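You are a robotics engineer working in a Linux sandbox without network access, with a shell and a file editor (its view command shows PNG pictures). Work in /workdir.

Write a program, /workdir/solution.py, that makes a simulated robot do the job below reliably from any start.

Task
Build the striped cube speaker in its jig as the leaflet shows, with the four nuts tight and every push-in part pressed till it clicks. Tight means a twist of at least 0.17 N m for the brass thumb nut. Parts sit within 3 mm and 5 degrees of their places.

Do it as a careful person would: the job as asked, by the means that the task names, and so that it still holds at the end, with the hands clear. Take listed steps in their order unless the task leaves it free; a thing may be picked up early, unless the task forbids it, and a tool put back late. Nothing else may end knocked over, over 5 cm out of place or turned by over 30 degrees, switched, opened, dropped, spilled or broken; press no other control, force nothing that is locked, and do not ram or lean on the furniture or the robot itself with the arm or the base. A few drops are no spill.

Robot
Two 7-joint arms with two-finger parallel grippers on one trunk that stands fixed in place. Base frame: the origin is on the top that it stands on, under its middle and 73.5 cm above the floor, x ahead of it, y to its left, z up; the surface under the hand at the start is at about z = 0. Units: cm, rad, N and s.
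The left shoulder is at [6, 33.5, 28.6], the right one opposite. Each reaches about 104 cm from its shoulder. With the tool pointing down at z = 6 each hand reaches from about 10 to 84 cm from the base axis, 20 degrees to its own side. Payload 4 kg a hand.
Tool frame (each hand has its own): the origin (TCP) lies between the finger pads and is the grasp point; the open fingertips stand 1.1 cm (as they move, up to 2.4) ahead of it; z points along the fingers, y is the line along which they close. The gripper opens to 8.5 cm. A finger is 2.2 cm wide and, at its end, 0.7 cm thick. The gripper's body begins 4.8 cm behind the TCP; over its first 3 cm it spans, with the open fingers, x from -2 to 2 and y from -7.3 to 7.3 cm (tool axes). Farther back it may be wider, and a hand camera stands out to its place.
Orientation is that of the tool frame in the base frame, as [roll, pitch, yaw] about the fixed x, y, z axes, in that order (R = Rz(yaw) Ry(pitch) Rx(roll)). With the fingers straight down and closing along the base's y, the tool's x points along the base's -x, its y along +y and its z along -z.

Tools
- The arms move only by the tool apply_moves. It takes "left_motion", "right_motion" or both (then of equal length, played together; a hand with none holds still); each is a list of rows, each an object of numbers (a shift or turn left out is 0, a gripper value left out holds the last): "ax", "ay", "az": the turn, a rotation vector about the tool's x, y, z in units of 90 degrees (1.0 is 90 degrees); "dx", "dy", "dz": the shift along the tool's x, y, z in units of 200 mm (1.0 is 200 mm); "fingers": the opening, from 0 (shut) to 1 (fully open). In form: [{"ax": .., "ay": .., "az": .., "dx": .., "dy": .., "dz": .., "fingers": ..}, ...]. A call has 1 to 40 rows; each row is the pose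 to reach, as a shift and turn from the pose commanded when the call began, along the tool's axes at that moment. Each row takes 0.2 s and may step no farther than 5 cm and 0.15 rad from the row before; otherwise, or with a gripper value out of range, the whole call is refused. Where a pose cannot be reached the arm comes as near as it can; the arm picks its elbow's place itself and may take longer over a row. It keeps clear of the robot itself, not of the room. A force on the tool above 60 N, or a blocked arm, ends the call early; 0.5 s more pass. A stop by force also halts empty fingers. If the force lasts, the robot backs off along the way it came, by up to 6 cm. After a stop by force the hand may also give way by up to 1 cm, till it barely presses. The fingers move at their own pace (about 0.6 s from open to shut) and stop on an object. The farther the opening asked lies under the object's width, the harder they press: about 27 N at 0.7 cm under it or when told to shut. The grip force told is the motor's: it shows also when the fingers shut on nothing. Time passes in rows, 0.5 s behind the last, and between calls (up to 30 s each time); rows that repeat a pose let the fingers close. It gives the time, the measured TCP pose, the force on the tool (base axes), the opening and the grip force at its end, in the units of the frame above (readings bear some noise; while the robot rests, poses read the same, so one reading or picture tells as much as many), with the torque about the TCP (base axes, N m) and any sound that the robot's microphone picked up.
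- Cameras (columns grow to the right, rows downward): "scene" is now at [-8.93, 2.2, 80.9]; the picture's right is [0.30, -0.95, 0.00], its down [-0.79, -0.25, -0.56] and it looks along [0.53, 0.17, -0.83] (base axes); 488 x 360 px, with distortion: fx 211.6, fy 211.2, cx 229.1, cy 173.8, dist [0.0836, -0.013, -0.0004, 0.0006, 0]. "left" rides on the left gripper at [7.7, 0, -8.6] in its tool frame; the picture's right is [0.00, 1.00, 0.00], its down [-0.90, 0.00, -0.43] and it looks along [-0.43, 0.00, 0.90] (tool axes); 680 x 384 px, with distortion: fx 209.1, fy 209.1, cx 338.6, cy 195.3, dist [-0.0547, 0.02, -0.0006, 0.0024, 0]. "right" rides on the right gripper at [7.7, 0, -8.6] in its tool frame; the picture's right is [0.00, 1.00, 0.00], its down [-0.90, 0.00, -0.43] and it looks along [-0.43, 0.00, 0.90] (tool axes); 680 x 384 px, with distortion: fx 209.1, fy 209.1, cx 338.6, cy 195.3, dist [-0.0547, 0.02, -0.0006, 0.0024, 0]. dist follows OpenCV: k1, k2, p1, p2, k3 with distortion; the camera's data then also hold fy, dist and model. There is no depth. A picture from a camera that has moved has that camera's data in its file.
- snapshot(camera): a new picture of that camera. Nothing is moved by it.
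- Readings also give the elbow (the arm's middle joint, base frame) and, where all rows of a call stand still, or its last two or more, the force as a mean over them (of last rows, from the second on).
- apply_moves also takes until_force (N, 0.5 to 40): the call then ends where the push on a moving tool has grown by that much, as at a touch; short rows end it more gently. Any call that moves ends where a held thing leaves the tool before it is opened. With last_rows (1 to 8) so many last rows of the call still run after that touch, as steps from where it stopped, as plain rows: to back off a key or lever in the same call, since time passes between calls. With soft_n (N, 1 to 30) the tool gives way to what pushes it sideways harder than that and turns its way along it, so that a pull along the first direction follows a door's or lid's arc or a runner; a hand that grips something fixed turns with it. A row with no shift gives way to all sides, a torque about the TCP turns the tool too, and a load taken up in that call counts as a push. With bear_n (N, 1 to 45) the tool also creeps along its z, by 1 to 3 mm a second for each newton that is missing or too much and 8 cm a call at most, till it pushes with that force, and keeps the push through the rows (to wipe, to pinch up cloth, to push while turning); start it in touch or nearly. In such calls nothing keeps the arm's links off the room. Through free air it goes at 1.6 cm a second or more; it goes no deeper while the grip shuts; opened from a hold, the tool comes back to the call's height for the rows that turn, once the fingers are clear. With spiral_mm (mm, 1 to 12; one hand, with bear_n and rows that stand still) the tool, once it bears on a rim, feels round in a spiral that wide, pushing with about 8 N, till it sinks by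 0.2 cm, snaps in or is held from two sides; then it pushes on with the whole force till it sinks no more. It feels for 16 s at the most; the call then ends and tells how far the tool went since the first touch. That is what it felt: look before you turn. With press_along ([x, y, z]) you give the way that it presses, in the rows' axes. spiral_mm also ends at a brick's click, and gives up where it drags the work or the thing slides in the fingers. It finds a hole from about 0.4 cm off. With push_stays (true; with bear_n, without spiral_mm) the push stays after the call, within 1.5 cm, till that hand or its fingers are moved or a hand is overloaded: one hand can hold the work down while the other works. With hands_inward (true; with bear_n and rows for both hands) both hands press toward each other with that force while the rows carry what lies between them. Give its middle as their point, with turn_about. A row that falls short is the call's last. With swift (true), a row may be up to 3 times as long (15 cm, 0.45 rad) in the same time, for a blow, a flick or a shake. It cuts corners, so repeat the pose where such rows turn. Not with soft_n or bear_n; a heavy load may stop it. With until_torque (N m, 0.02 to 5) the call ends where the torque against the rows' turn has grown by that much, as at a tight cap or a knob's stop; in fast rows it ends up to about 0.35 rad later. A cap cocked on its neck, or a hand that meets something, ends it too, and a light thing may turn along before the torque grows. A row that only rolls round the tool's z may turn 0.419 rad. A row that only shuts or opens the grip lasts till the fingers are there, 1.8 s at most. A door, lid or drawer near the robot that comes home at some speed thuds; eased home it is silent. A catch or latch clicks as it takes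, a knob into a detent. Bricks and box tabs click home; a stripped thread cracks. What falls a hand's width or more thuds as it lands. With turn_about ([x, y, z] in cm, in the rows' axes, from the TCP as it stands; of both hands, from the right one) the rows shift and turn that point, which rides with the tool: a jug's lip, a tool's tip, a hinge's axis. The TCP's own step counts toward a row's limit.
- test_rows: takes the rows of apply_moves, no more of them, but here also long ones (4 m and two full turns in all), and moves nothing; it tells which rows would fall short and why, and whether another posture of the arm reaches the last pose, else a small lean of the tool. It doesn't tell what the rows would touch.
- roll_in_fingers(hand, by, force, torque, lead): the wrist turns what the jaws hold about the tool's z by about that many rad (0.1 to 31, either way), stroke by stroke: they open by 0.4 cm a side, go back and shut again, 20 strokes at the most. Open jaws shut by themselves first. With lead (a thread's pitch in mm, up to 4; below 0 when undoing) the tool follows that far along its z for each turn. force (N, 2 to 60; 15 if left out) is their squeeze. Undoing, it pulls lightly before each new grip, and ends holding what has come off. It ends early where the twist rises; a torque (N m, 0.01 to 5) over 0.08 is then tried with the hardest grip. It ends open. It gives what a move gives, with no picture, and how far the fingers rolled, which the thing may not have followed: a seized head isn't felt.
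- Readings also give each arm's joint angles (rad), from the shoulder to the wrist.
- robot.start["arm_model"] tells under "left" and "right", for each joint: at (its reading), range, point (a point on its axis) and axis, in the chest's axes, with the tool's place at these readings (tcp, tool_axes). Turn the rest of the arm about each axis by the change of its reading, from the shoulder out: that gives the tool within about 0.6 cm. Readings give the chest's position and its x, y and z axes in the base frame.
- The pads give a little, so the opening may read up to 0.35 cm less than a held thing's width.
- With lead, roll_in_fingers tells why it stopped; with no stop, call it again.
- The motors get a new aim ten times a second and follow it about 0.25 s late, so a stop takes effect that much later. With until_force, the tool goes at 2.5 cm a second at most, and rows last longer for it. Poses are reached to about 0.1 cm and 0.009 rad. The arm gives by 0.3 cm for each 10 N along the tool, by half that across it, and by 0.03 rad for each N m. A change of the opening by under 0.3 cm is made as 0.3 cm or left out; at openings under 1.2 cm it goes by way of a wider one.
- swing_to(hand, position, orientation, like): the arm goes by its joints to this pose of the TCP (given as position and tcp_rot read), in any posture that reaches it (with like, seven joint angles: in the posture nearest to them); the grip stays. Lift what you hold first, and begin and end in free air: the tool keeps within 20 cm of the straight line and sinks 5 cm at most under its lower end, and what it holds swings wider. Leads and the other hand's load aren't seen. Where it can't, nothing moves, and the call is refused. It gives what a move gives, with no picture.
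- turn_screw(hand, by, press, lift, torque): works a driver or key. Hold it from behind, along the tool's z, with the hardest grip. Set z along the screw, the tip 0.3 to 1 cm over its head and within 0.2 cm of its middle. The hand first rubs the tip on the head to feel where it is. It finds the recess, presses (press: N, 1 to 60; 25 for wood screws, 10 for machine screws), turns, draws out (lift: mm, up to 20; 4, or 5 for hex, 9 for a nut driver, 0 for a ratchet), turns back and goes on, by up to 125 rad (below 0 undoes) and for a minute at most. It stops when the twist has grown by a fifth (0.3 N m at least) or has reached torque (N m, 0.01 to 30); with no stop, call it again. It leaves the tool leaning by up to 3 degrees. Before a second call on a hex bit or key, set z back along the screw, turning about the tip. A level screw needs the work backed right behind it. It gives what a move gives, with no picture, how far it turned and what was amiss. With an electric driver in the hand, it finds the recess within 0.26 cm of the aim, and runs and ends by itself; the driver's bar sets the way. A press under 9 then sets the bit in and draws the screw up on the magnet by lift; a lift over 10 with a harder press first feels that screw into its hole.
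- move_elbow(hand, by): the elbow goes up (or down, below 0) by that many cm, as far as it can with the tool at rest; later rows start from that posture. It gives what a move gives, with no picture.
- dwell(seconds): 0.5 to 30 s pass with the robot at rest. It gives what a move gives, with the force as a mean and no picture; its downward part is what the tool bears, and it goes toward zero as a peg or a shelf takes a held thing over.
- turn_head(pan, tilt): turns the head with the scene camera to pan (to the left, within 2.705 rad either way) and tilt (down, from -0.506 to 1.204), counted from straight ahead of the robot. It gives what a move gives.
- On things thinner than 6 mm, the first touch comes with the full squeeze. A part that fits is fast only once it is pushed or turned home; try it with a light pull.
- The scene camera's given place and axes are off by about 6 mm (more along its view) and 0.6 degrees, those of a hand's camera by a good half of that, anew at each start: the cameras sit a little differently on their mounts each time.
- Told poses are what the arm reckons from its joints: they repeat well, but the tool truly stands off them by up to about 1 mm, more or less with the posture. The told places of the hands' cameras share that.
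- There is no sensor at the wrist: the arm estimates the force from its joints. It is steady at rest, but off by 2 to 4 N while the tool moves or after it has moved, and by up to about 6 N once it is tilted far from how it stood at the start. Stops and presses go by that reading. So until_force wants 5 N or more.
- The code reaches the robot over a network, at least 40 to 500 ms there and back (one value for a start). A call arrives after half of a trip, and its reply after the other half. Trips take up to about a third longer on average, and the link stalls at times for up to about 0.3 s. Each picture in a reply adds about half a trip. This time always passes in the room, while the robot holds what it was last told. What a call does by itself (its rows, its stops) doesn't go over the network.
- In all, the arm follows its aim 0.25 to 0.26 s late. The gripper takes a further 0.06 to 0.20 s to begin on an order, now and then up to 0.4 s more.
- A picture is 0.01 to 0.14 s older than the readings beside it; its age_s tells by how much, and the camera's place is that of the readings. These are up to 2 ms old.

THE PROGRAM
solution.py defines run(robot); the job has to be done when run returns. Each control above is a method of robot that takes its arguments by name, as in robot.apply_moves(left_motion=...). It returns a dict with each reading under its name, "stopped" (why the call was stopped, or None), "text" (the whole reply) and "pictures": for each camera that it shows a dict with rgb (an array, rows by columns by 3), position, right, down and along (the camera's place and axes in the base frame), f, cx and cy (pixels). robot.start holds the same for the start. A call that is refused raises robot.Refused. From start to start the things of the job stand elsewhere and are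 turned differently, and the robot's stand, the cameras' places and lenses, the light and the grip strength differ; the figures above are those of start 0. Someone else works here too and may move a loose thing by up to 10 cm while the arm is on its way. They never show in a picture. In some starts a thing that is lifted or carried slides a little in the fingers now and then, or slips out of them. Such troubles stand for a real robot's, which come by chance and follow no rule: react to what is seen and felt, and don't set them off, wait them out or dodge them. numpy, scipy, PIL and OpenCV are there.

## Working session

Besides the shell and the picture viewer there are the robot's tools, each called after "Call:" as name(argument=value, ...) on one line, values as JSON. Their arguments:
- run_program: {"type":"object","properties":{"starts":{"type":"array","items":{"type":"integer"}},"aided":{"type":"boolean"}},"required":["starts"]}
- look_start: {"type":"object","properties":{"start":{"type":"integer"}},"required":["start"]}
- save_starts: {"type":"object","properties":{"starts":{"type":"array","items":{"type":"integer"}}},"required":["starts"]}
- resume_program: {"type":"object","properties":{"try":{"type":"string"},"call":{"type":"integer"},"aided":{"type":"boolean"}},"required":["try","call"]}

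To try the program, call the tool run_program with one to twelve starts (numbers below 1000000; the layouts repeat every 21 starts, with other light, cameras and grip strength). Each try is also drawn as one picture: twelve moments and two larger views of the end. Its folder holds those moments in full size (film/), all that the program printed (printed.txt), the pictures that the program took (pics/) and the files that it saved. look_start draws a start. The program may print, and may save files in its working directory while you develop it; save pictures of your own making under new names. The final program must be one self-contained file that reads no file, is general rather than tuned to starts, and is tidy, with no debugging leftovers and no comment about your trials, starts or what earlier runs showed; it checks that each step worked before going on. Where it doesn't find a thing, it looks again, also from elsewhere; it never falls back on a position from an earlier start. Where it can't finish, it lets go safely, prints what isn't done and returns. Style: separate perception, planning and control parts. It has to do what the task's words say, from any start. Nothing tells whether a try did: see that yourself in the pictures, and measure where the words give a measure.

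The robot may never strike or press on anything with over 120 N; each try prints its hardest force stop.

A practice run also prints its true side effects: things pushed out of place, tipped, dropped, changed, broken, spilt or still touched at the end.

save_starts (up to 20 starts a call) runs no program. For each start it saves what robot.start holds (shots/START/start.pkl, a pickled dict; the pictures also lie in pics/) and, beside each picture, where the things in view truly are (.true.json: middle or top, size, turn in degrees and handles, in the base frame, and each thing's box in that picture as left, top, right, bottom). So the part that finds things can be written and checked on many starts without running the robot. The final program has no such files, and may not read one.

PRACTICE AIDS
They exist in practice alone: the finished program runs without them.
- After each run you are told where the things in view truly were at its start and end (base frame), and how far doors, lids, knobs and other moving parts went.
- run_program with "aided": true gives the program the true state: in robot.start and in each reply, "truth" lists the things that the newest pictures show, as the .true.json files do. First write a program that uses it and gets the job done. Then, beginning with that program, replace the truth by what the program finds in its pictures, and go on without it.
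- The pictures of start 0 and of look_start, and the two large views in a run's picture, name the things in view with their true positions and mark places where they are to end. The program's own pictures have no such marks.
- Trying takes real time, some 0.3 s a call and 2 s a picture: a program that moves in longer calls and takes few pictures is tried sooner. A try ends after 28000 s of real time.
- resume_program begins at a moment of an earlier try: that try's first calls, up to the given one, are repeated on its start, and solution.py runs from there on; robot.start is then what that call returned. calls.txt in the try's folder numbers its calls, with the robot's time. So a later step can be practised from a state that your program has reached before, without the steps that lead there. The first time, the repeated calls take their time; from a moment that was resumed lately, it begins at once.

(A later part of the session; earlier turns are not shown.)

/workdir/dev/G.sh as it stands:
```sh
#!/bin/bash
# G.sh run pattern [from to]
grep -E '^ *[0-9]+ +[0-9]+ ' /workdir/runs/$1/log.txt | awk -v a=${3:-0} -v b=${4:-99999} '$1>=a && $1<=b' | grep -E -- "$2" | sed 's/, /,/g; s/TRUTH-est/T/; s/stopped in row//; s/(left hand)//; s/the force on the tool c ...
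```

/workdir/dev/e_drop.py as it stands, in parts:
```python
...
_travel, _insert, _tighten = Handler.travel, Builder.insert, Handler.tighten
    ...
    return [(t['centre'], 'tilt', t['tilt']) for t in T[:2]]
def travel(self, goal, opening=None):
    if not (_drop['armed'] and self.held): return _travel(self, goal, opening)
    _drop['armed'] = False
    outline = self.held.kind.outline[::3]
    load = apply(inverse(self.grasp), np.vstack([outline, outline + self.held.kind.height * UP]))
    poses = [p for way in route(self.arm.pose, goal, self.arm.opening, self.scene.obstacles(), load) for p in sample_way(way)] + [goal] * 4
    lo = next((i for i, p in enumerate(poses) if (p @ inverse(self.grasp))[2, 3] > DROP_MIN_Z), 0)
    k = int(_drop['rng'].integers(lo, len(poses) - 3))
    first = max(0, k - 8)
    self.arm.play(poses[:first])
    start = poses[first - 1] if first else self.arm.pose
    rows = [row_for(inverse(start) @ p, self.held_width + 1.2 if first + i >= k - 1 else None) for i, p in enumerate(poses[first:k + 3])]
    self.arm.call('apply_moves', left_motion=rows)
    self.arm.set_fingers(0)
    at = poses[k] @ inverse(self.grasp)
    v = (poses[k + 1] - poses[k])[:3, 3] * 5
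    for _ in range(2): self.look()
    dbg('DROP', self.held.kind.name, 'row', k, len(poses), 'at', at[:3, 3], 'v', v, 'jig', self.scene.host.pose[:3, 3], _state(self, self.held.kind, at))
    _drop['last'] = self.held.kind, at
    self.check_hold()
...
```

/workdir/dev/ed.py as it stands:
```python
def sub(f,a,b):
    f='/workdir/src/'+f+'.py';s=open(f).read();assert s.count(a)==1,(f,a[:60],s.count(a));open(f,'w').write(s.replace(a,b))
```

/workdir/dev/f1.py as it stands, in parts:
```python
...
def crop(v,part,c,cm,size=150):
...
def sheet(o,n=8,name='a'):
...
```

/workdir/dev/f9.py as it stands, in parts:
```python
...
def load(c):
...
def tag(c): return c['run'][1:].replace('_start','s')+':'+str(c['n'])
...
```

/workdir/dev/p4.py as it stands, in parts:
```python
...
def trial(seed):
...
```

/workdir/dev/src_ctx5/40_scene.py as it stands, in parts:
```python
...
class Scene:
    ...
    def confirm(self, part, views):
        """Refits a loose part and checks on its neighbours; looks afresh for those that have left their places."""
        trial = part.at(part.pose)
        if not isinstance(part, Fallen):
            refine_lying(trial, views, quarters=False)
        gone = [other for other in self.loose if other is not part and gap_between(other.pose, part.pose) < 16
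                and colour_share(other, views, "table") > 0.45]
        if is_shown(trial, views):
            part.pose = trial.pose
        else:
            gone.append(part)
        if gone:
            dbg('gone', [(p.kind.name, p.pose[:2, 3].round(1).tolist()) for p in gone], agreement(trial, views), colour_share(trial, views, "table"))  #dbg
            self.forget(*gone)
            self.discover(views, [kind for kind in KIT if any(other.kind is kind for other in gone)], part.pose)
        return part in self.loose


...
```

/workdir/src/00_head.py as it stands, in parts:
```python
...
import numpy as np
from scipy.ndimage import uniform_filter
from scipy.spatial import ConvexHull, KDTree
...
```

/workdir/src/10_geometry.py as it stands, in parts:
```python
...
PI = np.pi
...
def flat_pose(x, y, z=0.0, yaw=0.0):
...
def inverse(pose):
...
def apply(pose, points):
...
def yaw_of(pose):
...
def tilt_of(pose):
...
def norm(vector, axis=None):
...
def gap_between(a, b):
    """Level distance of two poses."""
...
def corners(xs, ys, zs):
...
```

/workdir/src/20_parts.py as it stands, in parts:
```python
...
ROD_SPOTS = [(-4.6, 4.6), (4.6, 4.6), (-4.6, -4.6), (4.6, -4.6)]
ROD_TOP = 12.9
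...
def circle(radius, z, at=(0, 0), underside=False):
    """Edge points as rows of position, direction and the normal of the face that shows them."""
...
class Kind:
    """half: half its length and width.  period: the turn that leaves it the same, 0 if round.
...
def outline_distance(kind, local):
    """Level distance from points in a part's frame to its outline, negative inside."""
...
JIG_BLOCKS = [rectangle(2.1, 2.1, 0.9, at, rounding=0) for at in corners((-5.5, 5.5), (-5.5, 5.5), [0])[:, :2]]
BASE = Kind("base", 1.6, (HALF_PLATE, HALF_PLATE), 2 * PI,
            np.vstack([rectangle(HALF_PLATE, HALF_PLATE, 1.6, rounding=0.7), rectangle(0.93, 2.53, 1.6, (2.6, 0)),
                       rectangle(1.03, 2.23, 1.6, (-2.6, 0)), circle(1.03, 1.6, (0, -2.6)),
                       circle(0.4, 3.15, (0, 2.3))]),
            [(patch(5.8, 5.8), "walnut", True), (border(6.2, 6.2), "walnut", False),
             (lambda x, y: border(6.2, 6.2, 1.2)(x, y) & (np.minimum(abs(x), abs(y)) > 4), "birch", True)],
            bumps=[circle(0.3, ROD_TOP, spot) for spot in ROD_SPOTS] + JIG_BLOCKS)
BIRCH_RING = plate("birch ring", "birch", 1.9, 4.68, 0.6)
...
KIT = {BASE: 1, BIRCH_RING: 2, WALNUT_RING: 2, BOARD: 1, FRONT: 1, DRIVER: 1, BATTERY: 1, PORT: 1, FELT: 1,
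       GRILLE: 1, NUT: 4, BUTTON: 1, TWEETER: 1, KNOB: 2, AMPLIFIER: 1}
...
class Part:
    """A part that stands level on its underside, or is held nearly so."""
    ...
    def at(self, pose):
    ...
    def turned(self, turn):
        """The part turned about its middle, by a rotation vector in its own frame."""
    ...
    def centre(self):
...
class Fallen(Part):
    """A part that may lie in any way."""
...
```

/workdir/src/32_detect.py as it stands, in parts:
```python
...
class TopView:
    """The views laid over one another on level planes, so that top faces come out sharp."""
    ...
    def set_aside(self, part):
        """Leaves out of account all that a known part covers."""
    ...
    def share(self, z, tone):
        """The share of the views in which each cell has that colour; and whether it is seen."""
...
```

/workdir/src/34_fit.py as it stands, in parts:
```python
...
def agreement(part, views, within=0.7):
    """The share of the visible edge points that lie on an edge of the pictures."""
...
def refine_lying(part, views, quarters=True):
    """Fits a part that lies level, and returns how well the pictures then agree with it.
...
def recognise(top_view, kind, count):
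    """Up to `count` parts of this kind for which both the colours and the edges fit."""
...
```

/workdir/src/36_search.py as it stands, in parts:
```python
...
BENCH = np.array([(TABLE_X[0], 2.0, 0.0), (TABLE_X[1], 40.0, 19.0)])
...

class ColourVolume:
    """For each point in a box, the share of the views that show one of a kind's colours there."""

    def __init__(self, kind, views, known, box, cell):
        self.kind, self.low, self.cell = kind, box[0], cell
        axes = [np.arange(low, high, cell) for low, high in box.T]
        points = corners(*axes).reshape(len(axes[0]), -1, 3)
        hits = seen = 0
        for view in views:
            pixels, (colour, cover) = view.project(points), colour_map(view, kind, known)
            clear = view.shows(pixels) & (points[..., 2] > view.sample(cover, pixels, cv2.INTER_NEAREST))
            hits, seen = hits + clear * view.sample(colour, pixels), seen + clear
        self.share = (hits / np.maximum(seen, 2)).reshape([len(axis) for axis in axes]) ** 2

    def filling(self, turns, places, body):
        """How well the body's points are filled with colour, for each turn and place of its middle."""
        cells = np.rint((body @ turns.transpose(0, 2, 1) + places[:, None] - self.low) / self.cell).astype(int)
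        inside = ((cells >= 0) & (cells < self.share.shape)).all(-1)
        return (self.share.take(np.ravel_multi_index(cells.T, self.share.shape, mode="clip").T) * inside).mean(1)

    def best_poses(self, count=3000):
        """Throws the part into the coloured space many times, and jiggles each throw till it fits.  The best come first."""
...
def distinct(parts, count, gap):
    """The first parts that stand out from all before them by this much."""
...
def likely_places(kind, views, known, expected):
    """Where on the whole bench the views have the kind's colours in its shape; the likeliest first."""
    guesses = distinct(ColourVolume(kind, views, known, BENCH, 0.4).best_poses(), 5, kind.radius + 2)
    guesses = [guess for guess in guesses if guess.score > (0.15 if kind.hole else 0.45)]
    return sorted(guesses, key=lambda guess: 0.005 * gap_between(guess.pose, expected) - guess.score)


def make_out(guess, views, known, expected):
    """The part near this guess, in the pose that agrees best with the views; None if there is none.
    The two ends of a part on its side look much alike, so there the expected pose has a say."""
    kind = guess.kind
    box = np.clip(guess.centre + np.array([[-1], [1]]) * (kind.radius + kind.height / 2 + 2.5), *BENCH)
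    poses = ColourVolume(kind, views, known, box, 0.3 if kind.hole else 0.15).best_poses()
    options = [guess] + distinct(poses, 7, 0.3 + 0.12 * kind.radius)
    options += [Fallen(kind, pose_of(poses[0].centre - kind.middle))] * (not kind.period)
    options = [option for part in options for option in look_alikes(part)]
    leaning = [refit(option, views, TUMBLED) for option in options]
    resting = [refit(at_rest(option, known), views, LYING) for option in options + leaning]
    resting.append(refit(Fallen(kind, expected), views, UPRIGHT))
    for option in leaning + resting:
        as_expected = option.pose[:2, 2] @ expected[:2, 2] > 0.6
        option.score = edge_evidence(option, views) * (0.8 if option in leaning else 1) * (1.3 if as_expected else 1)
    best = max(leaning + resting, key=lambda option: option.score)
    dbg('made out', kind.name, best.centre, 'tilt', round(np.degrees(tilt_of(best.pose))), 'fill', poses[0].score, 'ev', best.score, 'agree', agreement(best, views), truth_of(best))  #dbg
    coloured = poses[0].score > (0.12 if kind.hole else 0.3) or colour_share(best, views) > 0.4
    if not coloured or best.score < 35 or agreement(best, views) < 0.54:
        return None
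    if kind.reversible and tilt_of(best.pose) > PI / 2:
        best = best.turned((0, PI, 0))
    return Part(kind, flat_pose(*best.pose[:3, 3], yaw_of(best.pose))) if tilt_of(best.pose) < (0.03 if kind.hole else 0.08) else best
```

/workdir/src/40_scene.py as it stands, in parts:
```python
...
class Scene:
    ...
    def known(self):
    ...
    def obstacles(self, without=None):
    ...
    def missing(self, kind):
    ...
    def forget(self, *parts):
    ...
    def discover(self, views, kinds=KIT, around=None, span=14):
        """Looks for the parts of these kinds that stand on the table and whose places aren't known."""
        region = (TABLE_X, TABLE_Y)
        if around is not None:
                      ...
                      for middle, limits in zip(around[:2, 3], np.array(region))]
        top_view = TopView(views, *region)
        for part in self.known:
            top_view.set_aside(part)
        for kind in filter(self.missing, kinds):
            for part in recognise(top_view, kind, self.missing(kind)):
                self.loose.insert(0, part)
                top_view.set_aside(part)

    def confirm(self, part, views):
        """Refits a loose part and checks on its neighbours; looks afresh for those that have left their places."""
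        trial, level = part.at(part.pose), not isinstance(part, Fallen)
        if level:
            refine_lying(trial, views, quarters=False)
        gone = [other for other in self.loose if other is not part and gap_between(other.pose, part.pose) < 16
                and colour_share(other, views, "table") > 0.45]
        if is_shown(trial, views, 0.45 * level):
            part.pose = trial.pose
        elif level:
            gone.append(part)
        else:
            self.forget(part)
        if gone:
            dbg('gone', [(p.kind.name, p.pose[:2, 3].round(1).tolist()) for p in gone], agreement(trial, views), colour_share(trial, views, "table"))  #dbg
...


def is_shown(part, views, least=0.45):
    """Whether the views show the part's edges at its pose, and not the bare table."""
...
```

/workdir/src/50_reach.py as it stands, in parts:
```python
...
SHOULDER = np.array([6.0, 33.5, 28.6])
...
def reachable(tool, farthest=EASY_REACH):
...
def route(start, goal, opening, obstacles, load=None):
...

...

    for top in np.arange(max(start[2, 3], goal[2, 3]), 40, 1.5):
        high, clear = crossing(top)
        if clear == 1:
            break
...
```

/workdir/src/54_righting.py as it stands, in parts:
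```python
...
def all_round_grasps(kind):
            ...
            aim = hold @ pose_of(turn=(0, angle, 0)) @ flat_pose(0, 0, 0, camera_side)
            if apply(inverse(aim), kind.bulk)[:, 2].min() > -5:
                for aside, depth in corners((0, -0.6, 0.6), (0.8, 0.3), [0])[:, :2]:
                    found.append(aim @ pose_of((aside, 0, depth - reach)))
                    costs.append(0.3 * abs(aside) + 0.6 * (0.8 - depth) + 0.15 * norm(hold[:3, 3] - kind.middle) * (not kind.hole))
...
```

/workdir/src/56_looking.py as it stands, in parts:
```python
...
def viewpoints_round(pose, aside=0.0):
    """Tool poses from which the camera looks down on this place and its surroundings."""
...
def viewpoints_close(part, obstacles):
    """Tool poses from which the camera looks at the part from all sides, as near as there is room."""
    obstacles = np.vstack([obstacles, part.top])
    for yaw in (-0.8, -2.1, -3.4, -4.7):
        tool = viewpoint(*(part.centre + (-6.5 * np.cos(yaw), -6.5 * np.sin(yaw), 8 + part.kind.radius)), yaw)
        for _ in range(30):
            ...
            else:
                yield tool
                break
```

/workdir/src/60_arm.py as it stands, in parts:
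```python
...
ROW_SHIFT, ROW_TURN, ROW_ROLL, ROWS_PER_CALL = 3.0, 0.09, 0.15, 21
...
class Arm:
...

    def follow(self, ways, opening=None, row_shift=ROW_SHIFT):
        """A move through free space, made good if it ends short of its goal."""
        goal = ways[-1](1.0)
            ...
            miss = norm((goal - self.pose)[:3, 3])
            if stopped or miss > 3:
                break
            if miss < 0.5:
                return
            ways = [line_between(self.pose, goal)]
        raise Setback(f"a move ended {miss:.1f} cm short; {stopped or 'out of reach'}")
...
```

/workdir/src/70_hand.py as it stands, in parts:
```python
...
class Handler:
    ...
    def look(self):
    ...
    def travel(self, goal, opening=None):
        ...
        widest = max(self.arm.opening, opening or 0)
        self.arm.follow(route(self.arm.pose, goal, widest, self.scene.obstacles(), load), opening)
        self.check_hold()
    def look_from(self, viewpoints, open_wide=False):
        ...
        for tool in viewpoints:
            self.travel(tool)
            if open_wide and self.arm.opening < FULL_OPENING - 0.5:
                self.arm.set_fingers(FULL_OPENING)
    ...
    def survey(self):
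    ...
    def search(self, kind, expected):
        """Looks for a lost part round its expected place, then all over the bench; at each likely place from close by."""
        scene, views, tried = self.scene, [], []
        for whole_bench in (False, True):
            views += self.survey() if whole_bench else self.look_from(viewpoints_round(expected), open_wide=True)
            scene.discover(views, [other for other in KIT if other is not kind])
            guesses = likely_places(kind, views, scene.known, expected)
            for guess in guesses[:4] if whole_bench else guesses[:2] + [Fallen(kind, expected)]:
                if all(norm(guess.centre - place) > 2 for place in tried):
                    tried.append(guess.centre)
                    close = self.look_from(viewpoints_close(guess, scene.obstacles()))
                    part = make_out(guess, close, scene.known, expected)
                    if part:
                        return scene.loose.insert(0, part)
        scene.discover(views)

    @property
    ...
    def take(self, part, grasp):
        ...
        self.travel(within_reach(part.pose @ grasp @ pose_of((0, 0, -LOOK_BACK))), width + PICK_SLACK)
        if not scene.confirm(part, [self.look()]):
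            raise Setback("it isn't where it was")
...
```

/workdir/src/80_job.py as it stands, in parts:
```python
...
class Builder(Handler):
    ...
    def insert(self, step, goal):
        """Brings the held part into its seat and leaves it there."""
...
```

View /workdir/dev/v/a.png

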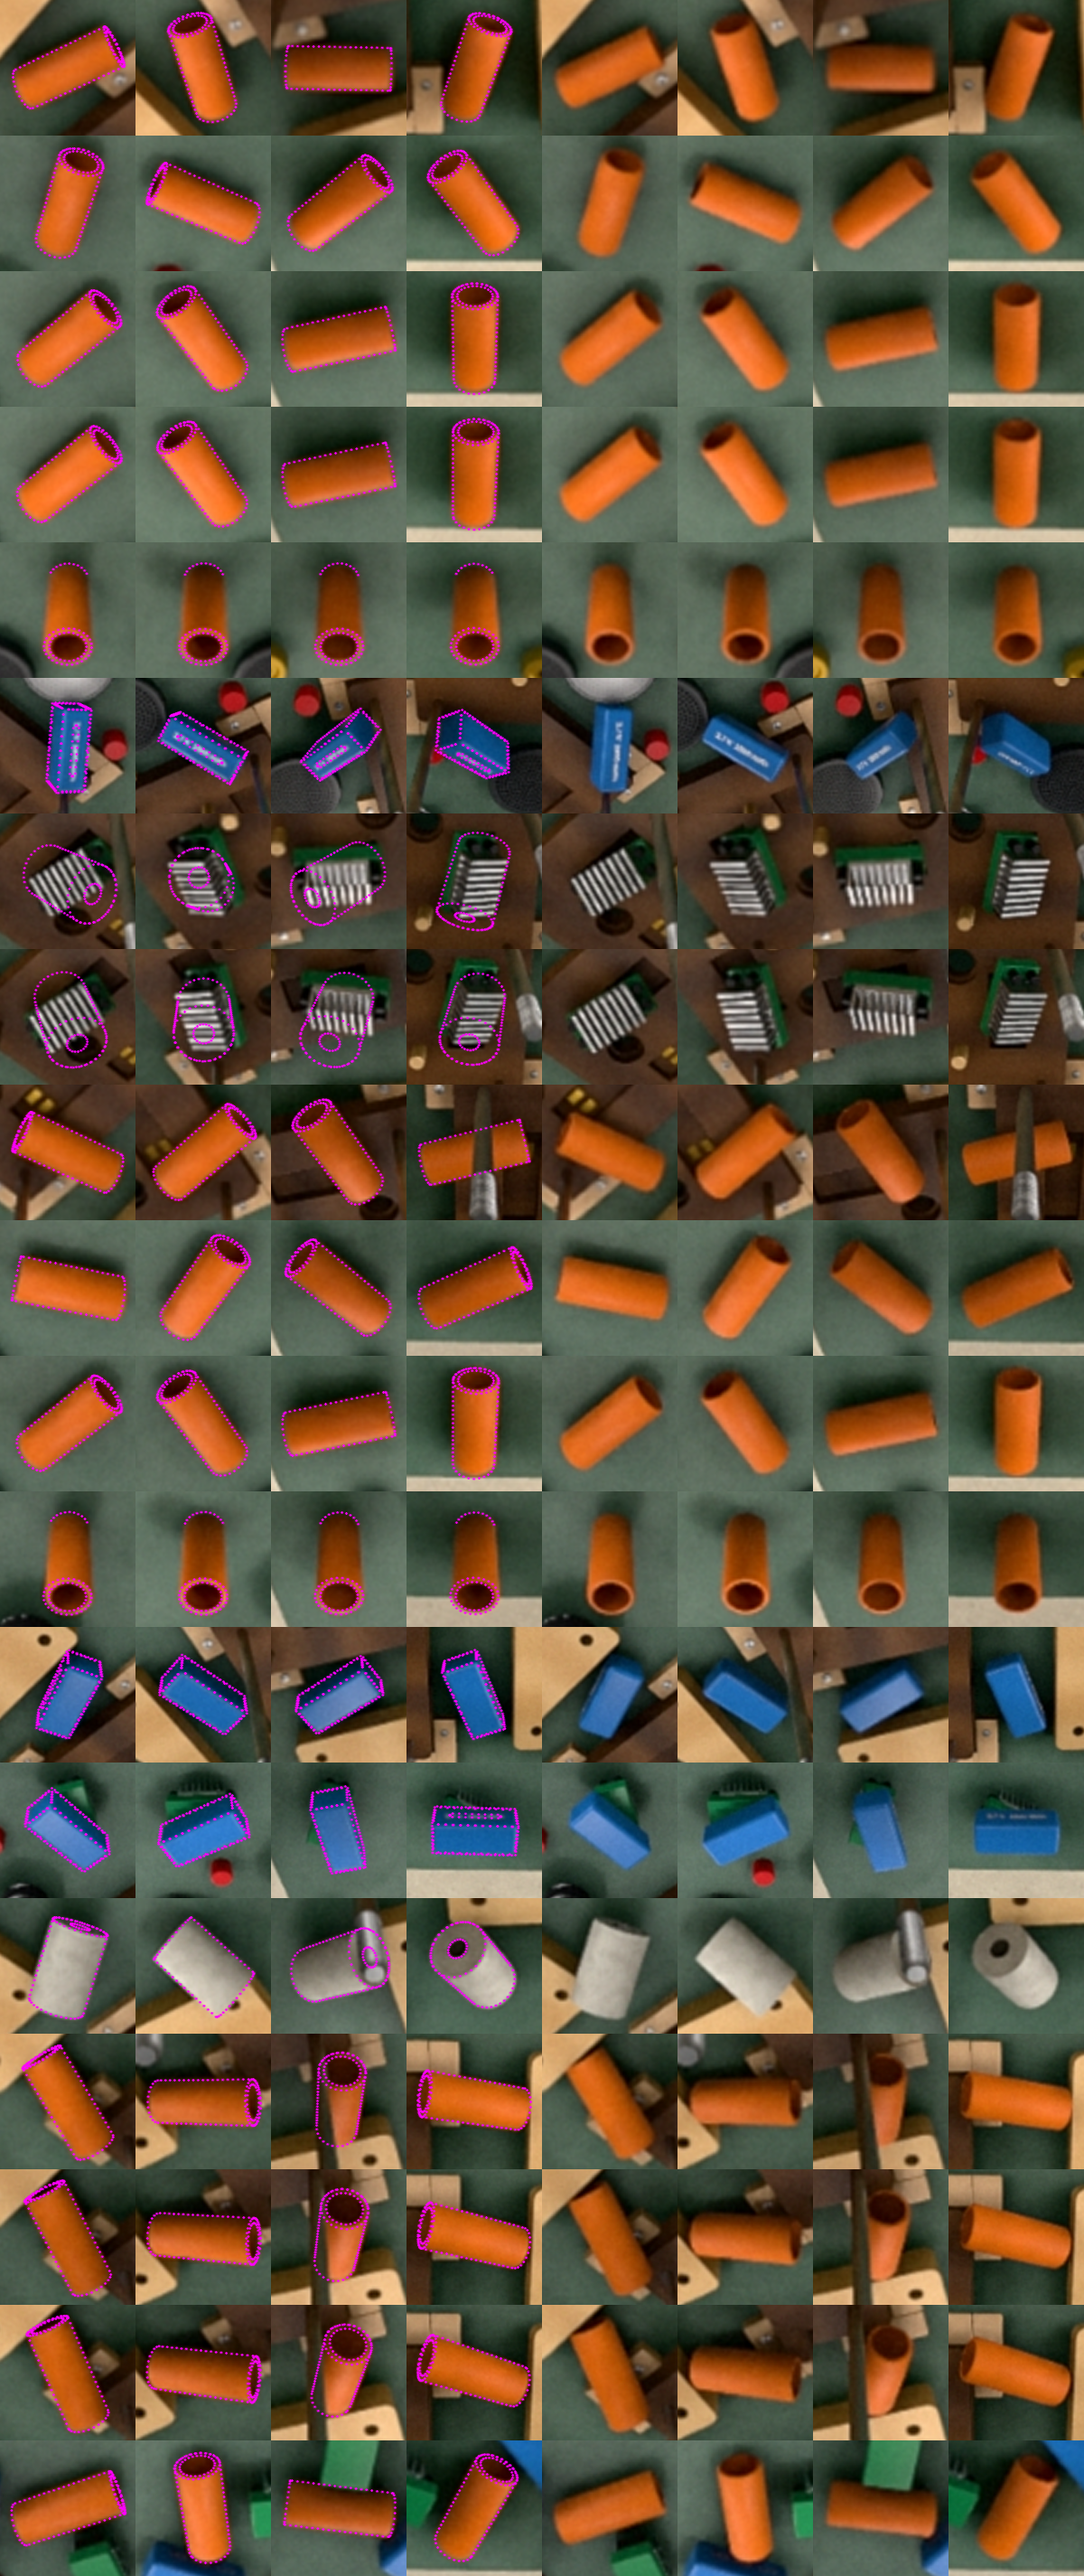

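```bash
cd /workdir/dev; export OMP_NUM_THREADS=1 OPENBLAS_NUM_THREADS=1; (nohup python f8.py 022_start44 > f8a.txt 2>&1 &) ; (nohup python f8.py 022_start48 022_start46 > f8b.txt 2>&1 &); cd ..; Q=1 W=200 dev/G.sh 022_start48 '.' 1383 1387;  Q=1 W=200 dev/G.sh 022_start48 '.' 1490 1496; Q=1 W=200 dev/G.sh 022_start48 '.' 1652 1662; Q=1 W=200 dev/G.sh 022_start46 '.' 347 350; Q=1 W=200 dev/G.sh 022_start46 '.' 407 410; Q=1 W=200 dev/G.sh 022_start44 '.' 1287 1290
```

```text
1383 3168 # apply 21 [15.23,30.77,27.19] w 8.510 F [1.4,-0.7,-0.7] T 0.090 q [-0.41,-0.47,-0.32,2.28,-0.11,1.41,-2.17] 
1384 3169 # apply 5 [15.13,30.82,23.2] w 8.510 F [0.6,-0.2,0.1] T -0.060 q [-0.44,-0.43,-0.37,2.39,-0.12,1.25,-2.19] 
1386 3171 # apply 17 [15.36,30.9,23.21] w 8.510 F [0.0,-0.7,-0.2] T 0.020 q [-0.41,-0.42,-0.35,2.39,-0.12,1.24,-2.13] 
1386 3171 SETBACK a move ended 4.6 cm short; out of reach
1387 3173 # apply 4 [15.63,30.86,25.67] w 8.510 F [0.9,0.0,-0.8] T -0.030 q [-0.22,-0.42,-0.24,2.32,-0.08,1.33,-2.24] 
1490 3437 made out tweeter [57.0,7.46,16.54] tilt 0 fill 0.519 ev 0.000 agree 0.000 T [-11.0,14.34,-15.84] yaw 119.0 tilt 0
1491 3444 # apply 21 [6.42,7.11,20.39] w 8.510 F [0.8,-1.4,-0.1] T 0.120 q [0.8,0.06,-0.78,2.19,0.05,0.91,1.72] 
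1492 3446 # move_ by=30 [6.46,7.11,20.4] w 8.510 F [0.9,-1.1,-0.1] T 0.110 q [0.79,0.06,-0.78,2.19,0.05,0.91,1.72] 
1493 3448 # apply 10 [2.26,7.29,20.46] w 8.510 F [0.6,0.4,-1.6] T 0.020 q [0.86,0.08,-0.89,2.18,0.08,0.92,2.07] 
1494 3449 # apply 2 [2.29,7.27,20.45] w 8.510 F [0.4,0.4,-1.8] T 0.020 q [0.85,0.08,-0.89,2.18,0.08,0.92,2.07] 
1495 3450 # apply 2 [2.29,7.27,20.45] w 8.510 F [0.5,0.4,-1.6] T 0.020 q [0.85,0.08,-0.89,2.18,0.08,0.92,2.07] 
1495 3450 SETBACK a move ended 0.6 cm short; out of reach
1496 3451 # apply 4 [2.28,7.29,22.94] w 8.510 F [0.0,-1.2,-1.8] T 0.110 q [0.82,0.01,-0.88,2.12,0.01,1.01,2.15] 
1652 3818 made out grille [48.97,2.44,13.98] tilt 87 fill 0.285 ev -28.020 agree 0.292 
1653 3827 # apply 21 [33.79,7.0,21.4] w 8.480 F [0.7,-1.7,-1.6] T -0.020 q [-0.04,0.53,-1.15,1.83,0.53,1.14,2.35] 
1654 3829 # move_ by=30 [33.77,6.99,21.39] w 8.480 F [0.4,0.0,-1.7] T 0.010 q [0.36,0.32,-0.5,1.84,0.18,1.03,2.71] 
1655 3832 # apply 9 [31.54,7.11,17.54] w 8.480 F [-0.2,-1.2,-0.6] T -0.080 q [0.35,0.36,-0.57,1.96,0.24,0.9,2.91] 
1657 3835 # apply 17 [37.76,7.72,17.51] w 8.480 F [-0.9,-0.6,-1.1] T 0.170 q [0.02,1.47,-2.1,1.82,1.32,2.05,3.06] 
1658 3836 # apply 4 [37.74,7.71,17.52] w 8.480 F [-0.7,-0.7,-0.8] T 0.170 q [0.02,1.47,-2.1,1.82,1.32,2.05,3.06] 
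1659 3837 # apply 4 [37.61,7.79,17.51] w 8.480 F [-0.4,-0.6,-0.9] T 0.140 q [0.02,1.47,-2.1,1.83,1.31,2.05,3.06] 
1659 3837 SETBACK a move ended 1.8 cm short; out of reach
1660 3839 # apply 4 [37.37,7.71,19.96] w 8.480 F [0.1,-0.5,-2.0] T 0.170 q [0.03,1.41,-2.12,1.8,1.27,2.06,3.06] 
1660 3839 Traceback (most recent call last):
 347 874 # apply 21 [16.63,31.09,24.53] w 8.530 F [3.5,0.5,1.8] T -0.120 q [-0.01,-0.34,-0.12,2.33,-0.03,1.27,-1.02] 
 348 876 # apply 5 [16.63,31.09,24.53] w 8.530 F [3.5,0.5,1.8] T -0.110 q [-0.01,-0.34,-0.12,2.33,-0.03,1.27,-1.02] 
 349 877 # apply 17 [16.63,31.09,24.53] w 8.530 F [3.5,0.6,1.8] T -0.110 q [-0.01,-0.34,-0.12,2.33,-0.03,1.27,-1.02] 
 350 878 # apply 17 [16.63,31.09,24.53] w 8.530 F [3.6,0.5,1.7] T -0.120 q [-0.01,-0.34,-0.12,2.33,-0.03,1.27,-1.02] 
 350 878 SETBACK a move ended 2.9 cm short; out of reach
 408 1044 # apply 21 [20.1,31.16,24.24] w 8.530 F [1.8,-1.6,2.5] T -0.350 q [0.1,-0.3,-0.04,2.32,0.0,1.18,-0.2] 
 409 1046 # apply 21 [17.61,30.42,24.23] w 8.530 F [1.6,-1.1,0.5] T -0.130 q [-0.13,-0.34,-0.24,2.33,-0.05,1.23,-1.03] 
 410 1048 # apply 4 [17.55,30.55,24.23] w 8.530 F [1.5,-1.3,3.1] T -0.230 q [0.06,-0.34,-0.12,2.34,-0.01,1.23,-1.18] 
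 410 1048 SETBACK a move ended 4.2 cm short; out of reach
1287 3238 # move_ by=30 [105.41,6.77,13.18] w 8.520 F [1.2,0.3,1.0] T -0.030 q [0.23,1.66,-1.0,0.04,0.81,0.18,-0.3] 
1288 3239 # apply 21 [105.55,6.71,13.16] w 8.520 F [2.9,-0.4,0.6] T 0.160 q [0.24,1.68,-1.09,0.03,0.76,0.15,-0.16] 
1289 3243 # move_ by=30 [105.56,6.76,13.19] w 8.520 F [2.5,-0.7,1.4] T 0.170 q [0.23,1.68,-1.06,0.03,0.76,0.15,-0.18] 
1290 3244 # apply 17 [105.33,6.84,13.19] w 8.520 F [0.9,0.7,0.9] T 0.040 q [0.22,1.66,-1.08,0.06,0.75,0.18,-0.11] 
1290 3244 SETBACK a move ended 6.8 cm short; out of reach
```

```bash
cd /workdir/dev; python - <<'E'
from ed import sub
sub('20_parts','''bumps=[circle(0.3, ROD_TOP, spot) for spot in ROD_SPOTS] + JIG_BLOCKS)''','''bumps=[circle(0.3, ROD_TOP, spot) for spot in ROD_SPOTS] + [DOWEL] + JIG_BLOCKS)''')
sub('20_parts','''circle(1.03, 1.6, (0, -2.6)),
                       circle(0.4, 3.15, (0, 2.3))]),''','''circle(1.03, 1.6, (0, -2.6)), DOWEL]),''')
sub('20_parts','''BASE = Kind(''','''DOWEL = circle(0.4, 3.15, (0, 2.3))
BASE = Kind(''')
sub('50_reach','''    for top in np.arange(max(start[2, 3], goal[2, 3]), 40, 1.5):
''','''    lowest = max(start[2, 3], goal[2, 3])
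    for top in np.arange(lowest, max(40, lowest + 1), 1.5):
''')
sub('54_righting','''            if apply(inverse(aim), kind.bulk)[:, 2].min() > -5:
                for aside, depth in corners((0, -0.6, 0.6), (0.8, 0.3), [0])[:, :2]:
''','''            nearest = apply(inverse(aim), kind.bulk)[:, 2].min()
            flat_faces = kind.period == PI or abs(hold[2, 1]) > 0.5
            depths = (0.8, 0.3, -0.4) if flat_faces and nearest < -0.9 else (0.8, 0.3)
            if nearest > -5:
                for aside, depth in corners((0, -0.6, 0.6), depths, [0])[:, :2]:
''')
sub('56_looking','''    for yaw in (-0.8, -2.1, -3.4, -4.7):
''','''    azimuth = np.arctan2(*(part.centre - SHOULDER)[1::-1])
    for yaw in np.linspace(min(azimuth, 0) - 0.8, -4.7, 4):
''')
sub('56_looking','''            else:
                yield tool
                break
''','''            else:
                yield from [tool] * bool(reachable(tool))
                break
''')
sub('60_arm','''    def follow(self, ways, opening=None, row_shift=ROW_SHIFT):
        """A move through free space, made good if it ends short of its goal."""''','''    def follow(self, ways, opening=None, row_shift=ROW_SHIFT, leeway=0.5):
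        """A move through free space, made good if it ends short of its goal by more than the leeway."""''')
sub('60_arm','''            if stopped or miss > 3:
                break
            if miss < 0.5:
                return
''','''            if not stopped and miss < leeway:
                return
            if stopped or miss > 3:
                break
''')
sub('70_hand','def travel(self, goal, opening=None):','def travel(self, goal, opening=None, leeway=0.5):')
sub('70_hand','self.scene.obstacles(), load), opening)','self.scene.obstacles(), load), opening, leeway=leeway)')
sub('70_hand','''            self.travel(tool)
''','''            self.travel(tool, leeway=7)
''')
s=open('e_drop.py').read().replace('def travel(self, goal, opening=None):','def travel(self, goal, opening=None, **k):').replace('return _travel(self, goal, opening)','return _travel(self, goal, opening, **k)');open('e_drop.py','w').write(s)
E
sleep 420; cat f8a.txt f8b.txt
```

```text
022_start44 68 1577
022_start48 67 1653
022_start46 95 1810
```

```bash
cd /workdir/dev; cat > g3.py <<'E'
"""g3.py tags: make_out again; overlays at the best fit even if rejected"""
from f9 import *
import dv
o=[];last={};dv.dbg=lambda *a:last.update(a=a);dv.truth_of=lambda p:p
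for c in C:
    if c['what']=='make_out' and tag(c) in sys.argv[1:]:
        V,K,k=load(c);r=make_out(Fallen(k,c['guess']),V,K,c['lost']);a=last['a'];b=a[-1]
        print(tag(c),k.name[:6],'OK ' if r else 'no ',a[2].round(1),f'tilt {a[4]} fill {a[6]:.2f} ev {a[8]:.0f} agr {a[10]:.2f}',len(V),flush=True)
        o+=[crop(v,p,b.centre,k.radius+k.height/4+.6) for p in (b,None) for v in (V*4)[:4]]
sheet(o)
E
python g3.py 22s44:1039 22s44:1327 22s44:1478 22s46:1318 22s46:1201 22s48:1200
```

```text
22s44:1039 knob no  [57.9 11.3 13.4] tilt 124 fill 0.43 ev 22 agr 0.52 4
22s44:1327 knob OK  [57.8 11.3 12.6] tilt 10 fill 0.43 ev 36 agr 0.57 4
22s44:1478 tweete OK  [52.3  7.1 12.7] tilt 0 fill 0.50 ev 42 agr 0.57 4
22s46:1201 knob OK  [42.1 12.7  1. ] tilt 90 fill 0.78 ev 52 agr 0.64 4
22s46:1318 tweete no  [56.9  7.4 12.4] tilt 4 fill 0.55 ev 33 agr 0.63 4
22s48:1200 knob OK  [72.2 33.8  1. ] tilt 90 fill 0.78 ev 52 agr 0.62 4
```

View /workdir/dev/v/a.png

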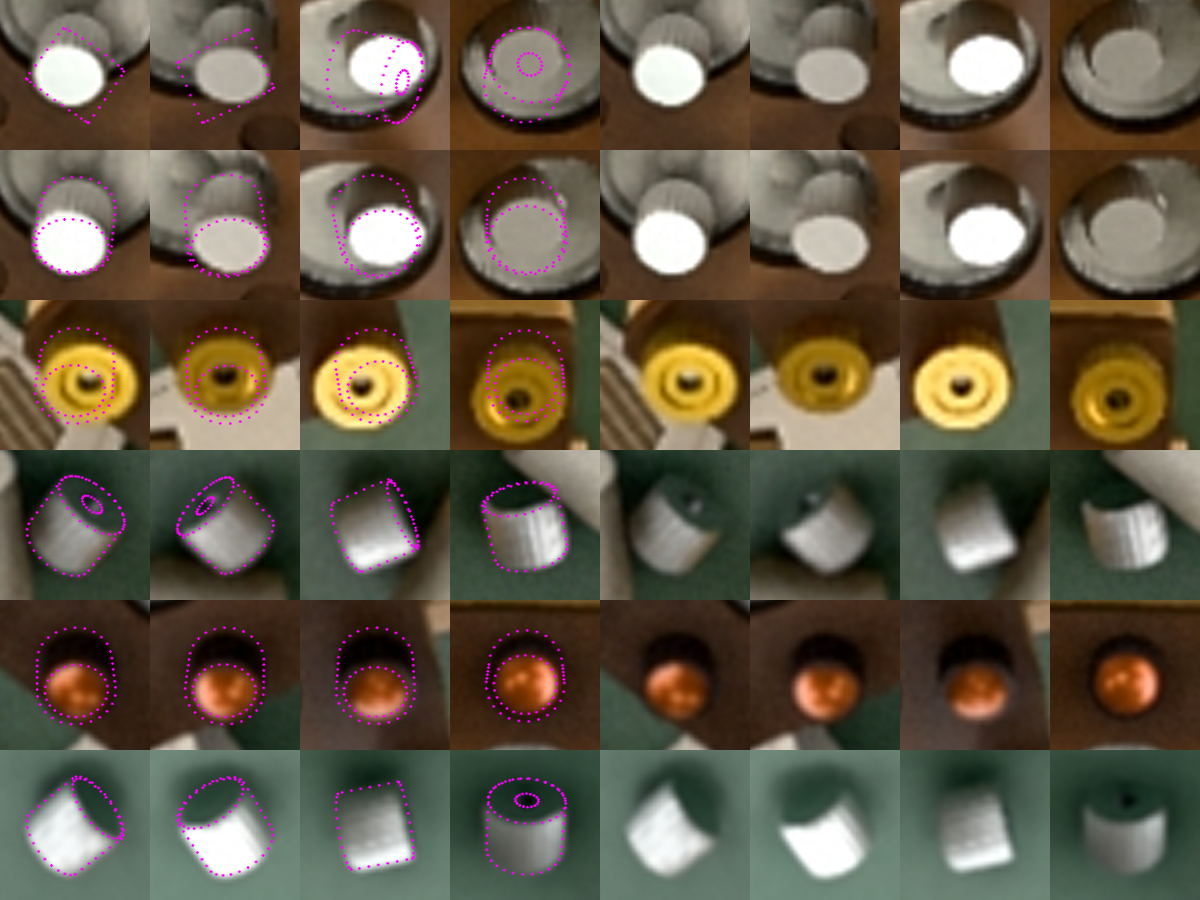

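```bash
cd /workdir/dev; python - <<'E'
from ed import sub
sub('00_head','import uniform_filter','import maximum_filter, uniform_filter')
sub('40_scene','''        trial, level = part.at(part.pose), not isinstance(part, Fallen)
        if level:
            refine_lying(trial, views, quarters=False)
''','''        trial = part.at(part.pose)
        refine_lying(trial, views, quarters=False)
''')
sub('40_scene','''        if is_shown(trial, views, 0.45 * level):
            part.pose = trial.pose
        elif level:
            gone.append(part)
        else:
            self.forget(part)
''','''        if is_shown(trial, views):
            part.pose = trial.pose
        else:
            gone.append(part)
''')
sub('70_hand','''        if not scene.confirm(part, [self.look()]):''','''        if not (isinstance(part, Fallen) or scene.confirm(part, [self.look()])):''')
sub('36_search','''class ColourVolume:
    """For each point in a box, the share of the views that show one of a kind's colours there."""
''','''def overlaps(part, known):
    """Whether most of the part would lie within one of the known parts."""
    def share_in(other):
        local = apply(inverse(other.pose) @ part.pose, part.kind.bulk)
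        return np.mean((outline_distance(other.kind, local) < 0) & (norm(local[:, :2], 1) >= other.kind.hole)
                       & (local[:, 2] > 0) & (local[:, 2] < other.kind.height))
    return any(share_in(other) > 0.5 for other in known)


class ColourVolume:
    """For each point in a box, the share of the views that show one of a kind's colours there;
    0 where a part of that kind would have nothing to lie on."""
''')
sub('36_search','''        self.share = (hits / np.maximum(seen, 2)).reshape([len(axis) for axis in axes]) ** 2
''','''        self.share = (hits / np.maximum(seen, 2)).reshape([len(axis) for axis in axes]) ** 2
        tops, ground = np.vstack([part.top for part in known]), np.zeros(self.share.shape[:2])
        cells = np.clip((tops[:, :2] - self.low[:2]) // cell, 0, np.array(ground.shape) - 1).astype(int)
        np.maximum.at(ground, tuple(cells.T), tops[:, 2])
        size = 2 * np.hypot(kind.radius, kind.height / 2)
        self.share *= axes[2] < maximum_filter(ground, int(1.5 * size / cell))[..., None] + size
''')
sub('36_search','''    guesses = distinct(ColourVolume(kind, views, known, BENCH, 0.4).best_poses(), 5, kind.radius + 2)
    guesses = [guess for guess in guesses if guess.score > (0.15 if kind.hole else 0.45)]
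''','''    guesses = distinct(ColourVolume(kind, views, known, BENCH, 0.4).best_poses(), 7, kind.radius + 2)
    guesses = [guess for guess in guesses if guess.score > (0.15 if kind.hole else 0.45) and not overlaps(guess, known)]
''')
sub('36_search','''    if not coloured or best.score < 35 or agreement(best, views) < 0.54:
        return None
    if kind.reversible and tilt_of(best.pose) > PI / 2:
        best = best.turned((0, PI, 0))
    return Part(kind, flat_pose(*best.pose[:3, 3], yaw_of(best.pose))) if tilt_of(best.pose) < (0.03 if kind.hole else 0.08) else best
''','''    if not coloured or best.score < 20 or agreement(best, views) < 0.5 or overlaps(best, known):
        return None
    pose = best.turned((0, PI, 0)).pose if kind.reversible and tilt_of(best.pose) > PI / 2 else best.pose
    if tilt_of(pose) < (0.03 if kind.hole else 0.08):
        return Part(kind, flat_pose(*pose[:3, 3], yaw_of(pose)), best.score)
    return Fallen(kind, pose, best.score)
''')
sub('36_search','''    """The part near this guess, in the pose that agrees best with the views; None if there is none.
''','''    """The part near this guess, in the pose that agrees best with the views, and with that as its score; or None.
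''')
sub('36_search','''19.0)])
''','''19.0)])
PLAIN_EVIDENCE = 45  # a part with this score is beyond doubt
''')
sub('70_hand','''        scene, views, tried = self.scene, [], []
        for whole_bench in (False, True):
            views += self.survey() if whole_bench else self.look_from(viewpoints_round(expected), open_wide=True)
            scene.discover(views, [other for other in KIT if other is not kind])
            guesses = likely_places(kind, views, scene.known, expected)
            for guess in guesses[:4] if whole_bench else guesses[:2] + [Fallen(kind, expected)]:
                if all(norm(guess.centre - place) > 2 for place in tried):
                    tried.append(guess.centre)
                    close = self.look_from(viewpoints_close(guess, scene.obstacles()))
                    part = make_out(guess, close, scene.known, expected)
                    if part:
                        return scene.loose.insert(0, part)
        scene.discover(views)
''','''        scene, views, tried, found = self.scene, [], [], []
        for whole_bench in (False, True):
            views += self.survey() if whole_bench else self.look_from(viewpoints_round(expected), open_wide=True)
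            standing = [part for part in scene.discover(views) if part.kind is kind]
            scene.forget(*standing)
            guesses = likely_places(kind, views, scene.known, expected)
            for guess in standing + (guesses[:4] if whole_bench else guesses[:2] + [Fallen(kind, expected)]):
                if all(norm(guess.centre - place) > 2 for place in tried):
                    tried.append(guess.centre)
                    close = self.look_from(viewpoints_close(guess, scene.obstacles()))
                    part = close and make_out(Fallen(kind, guess.pose), close, scene.known, expected)
                    if part and (part.score > PLAIN_EVIDENCE or guess in standing or gap_between(part.pose, expected) < 1):
                        return scene.loose.insert(0, part)
                    found += [part] if part else []
        scene.loose[:0] = sorted(found, key=lambda part: part.score)[-1:] or standing
''')
sub('40_scene','''        """Looks for the parts of these kinds that stand on the table and whose places aren't known."""
''','''        """Looks for the parts of these kinds that stand on the table and whose places aren't known; gives the finds."""
''')
sub('40_scene','''        top_view = TopView(views, *region)
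        for part in self.known:
            top_view.set_aside(part)
        for kind in filter(self.missing, kinds):
            for part in recognise(top_view, kind, self.missing(kind)):
                self.loose.insert(0, part)
                top_view.set_aside(part)
''','''        top_view, known = TopView(views, *region), self.known
        for part in known:
            top_view.set_aside(part)
        for kind in filter(self.missing, kinds):
            for part in recognise(top_view, kind, self.missing(kind)):
                self.loose.insert(0, part)
                top_view.set_aside(part)
        return [part for part in self.loose if part not in known]
''')
E
cat > g4.py <<'E'
"""g4.py: level recognition + likely_places on cached cases, rank of the truth"""
from f9 import *
seen=set()
for c in C:
    if c['what']=='likely_places' and any(c['kind'].startswith(a) or a=='all' for a in sys.argv[1:]):
        key=(c['run'],c['kind'],len(c['ns']),tuple(np.round(c['lost'][:2,3])))
        if key in seen: continue
        seen.add(key)
        V,K,k=load(c);tv=TopView(V)
        for p in K: tv.set_aside(p)
        R=recognise(tv,k,1);G=likely_places(k,V,K,c['lost']);T=c['T']
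        f=lambda g:(round(float(min(norm(g.centre-t['centre']) for t in T)),1) if T else g.centre.round().astype(int).tolist(),round(float(g.score),2))
        print(tag(c),k.name[:6],len(V),'L',[f(g) for g in R],[f(g) for g in G[:5]],[t['tilt'] for t in T][:1],flush=True)
E
python g4.py twee knob butt gril | sed 's/, /,/g'
```

```text
22s44:862 button 2 L [] [([57,17,13],0.93)] []
22s44:889 button 2 L [([39,30,1],0.64)] [([39,30,1],0.94)] []
22s44:950 knob 2 L [([44,20,1],0.98)] [([44,20,1],0.98),([50,5,9],0.82),([50,6,12],0.72)] []
22s44:1010 knob 2 L [] [([55,5,14],0.67),([59,5,15],0.65),([26,22,0],0.64),([26,17,1],0.6),([26,13,1],0.59)] []
22s44:1065 knob 13 L [] [([50,5,15],0.81),([54,5,14],0.71),([50,5,8],0.72),([60,5,15],0.68),([107,39,2],0.75)] []
22s44:1343 knob 2 L [([37,34,1],0.99)] [([37,34,1],0.98)] []
22s44:1402 tweete 2 L [(0.2,0.55)] [(24.6,0.78),(0.2,0.71),(25.7,0.65)] [0]
22s44:1466 tweete 13 L [(0.2,0.55)] [(26.2,0.8),(24.9,0.74),(25.0,0.69),(29.4,0.71),(27.3,0.69)] [0]
22s44:1500 tweete 2 L [(0.2,0.36)] [(26.0,0.57),(0.2,0.58)] [0]
22s44:1568 grille 2 L [([54,25,1],0.75)] [([54,25,1],0.79),([55,4,17],0.62),([55,24,5],0.62),([53,2,12],0.59)] []
22s46:1044 button 2 L [([56,29,1],0.52)] [([56,29,1],0.97)] []
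22s46:1134 knob 2 L [] [([42,13,2],0.82),([38,11,1],0.83),([40,10,2],0.8)] []
22s46:1189 knob 13 L [] [([42,13,1],0.85),([39,11,2],0.81),([65,39,2],0.75),([97,39,2],0.79),([101,39,1],0.77)] []
22s46:1209 knob 2 L [] [([42,13,1],0.91),([39,11,1],0.83)] []
22s46:1300 tweete 2 L [(24.9,0.3)] [(19.6,0.89),(25.7,0.87),(22.5,0.83),(28.6,0.77)] [0]
22s46:1345 tweete 13 L [(26.1,0.24)] [(19.4,0.86),(26.0,0.88),(21.8,0.82),(28.7,0.84),(52.3,0.79)] [0]
22s46:1390 tweete 2 L [(29.0,0.31)] [(28.5,0.92),(26.0,0.9),(19.2,0.91),(21.5,0.84),(19.6,0.85)] [0]
22s46:1437 tweete 13 L [(29.0,0.13)] [(28.9,0.88),(26.1,0.89),(19.5,0.86),(20.1,0.83),(62.1,0.74)] [0]
22s46:1572 tweete 2 L [(29.7,0.29)] [(29.5,0.92),(31.8,0.92)] [0]
22s46:1599 tweete 2 L [(33.8,0.34)] [(35.9,0.92),(33.9,0.93),(21.8,0.82),(19.8,0.83)] [0]
22s46:1646 tweete 13 L [] [(33.9,0.89),(36.0,0.88),(19.5,0.82),(21.6,0.81),(20.1,0.78)] [0]
22s46:1776 grille 2 L [] [([40,11,2],0.81),([56,11,14],0.45),([53,3,15],0.48)] []
22s48:910 button 2 L [] [([52,25,2],1.0)] []
22s48:935 button 2 L [([66,33,1],0.4)] [([66,33,1],0.93)] []
22s48:962 button 2 L [([85,33,1],0.34)] [] []
22s48:1035 knob 2 L [([37,34,1],0.98)] [([50,5,11],0.84),([50,6,15],0.8),([55,5,12],0.76),([37,34,2],0.73)] []
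22s48:1092 knob 13 L [([37,34,1],0.97)] [([37,34,1],0.88),([50,6,15],0.76),([50,5,11],0.77),([55,5,12],0.75),([62,5,12],0.77)] []
22s48:1155 knob 2 L [] [([30,7,1],0.97)] []
22s48:1192 knob 2 L [] [([72,34,1],0.97)] []
22s48:1252 knob 2 L [([35,34,1],1.0)] [([35,34,1],0.99)] []
22s48:1313 tweete 2 L [(0.2,0.56)] [(15.8,0.73),(18.1,0.6)] [0]
22s48:1369 tweete 13 L [(0.2,0.5)] [(0.2,0.69),(42.2,0.78),(51.7,0.72),(44.1,0.74),(32.3,0.68)] [0]
22s48:1644 grille 2 L [] [([49,3,9],0.64),([53,4,16],0.62),([57,3,10],0.47),([33,2,5],0.54)] []
```

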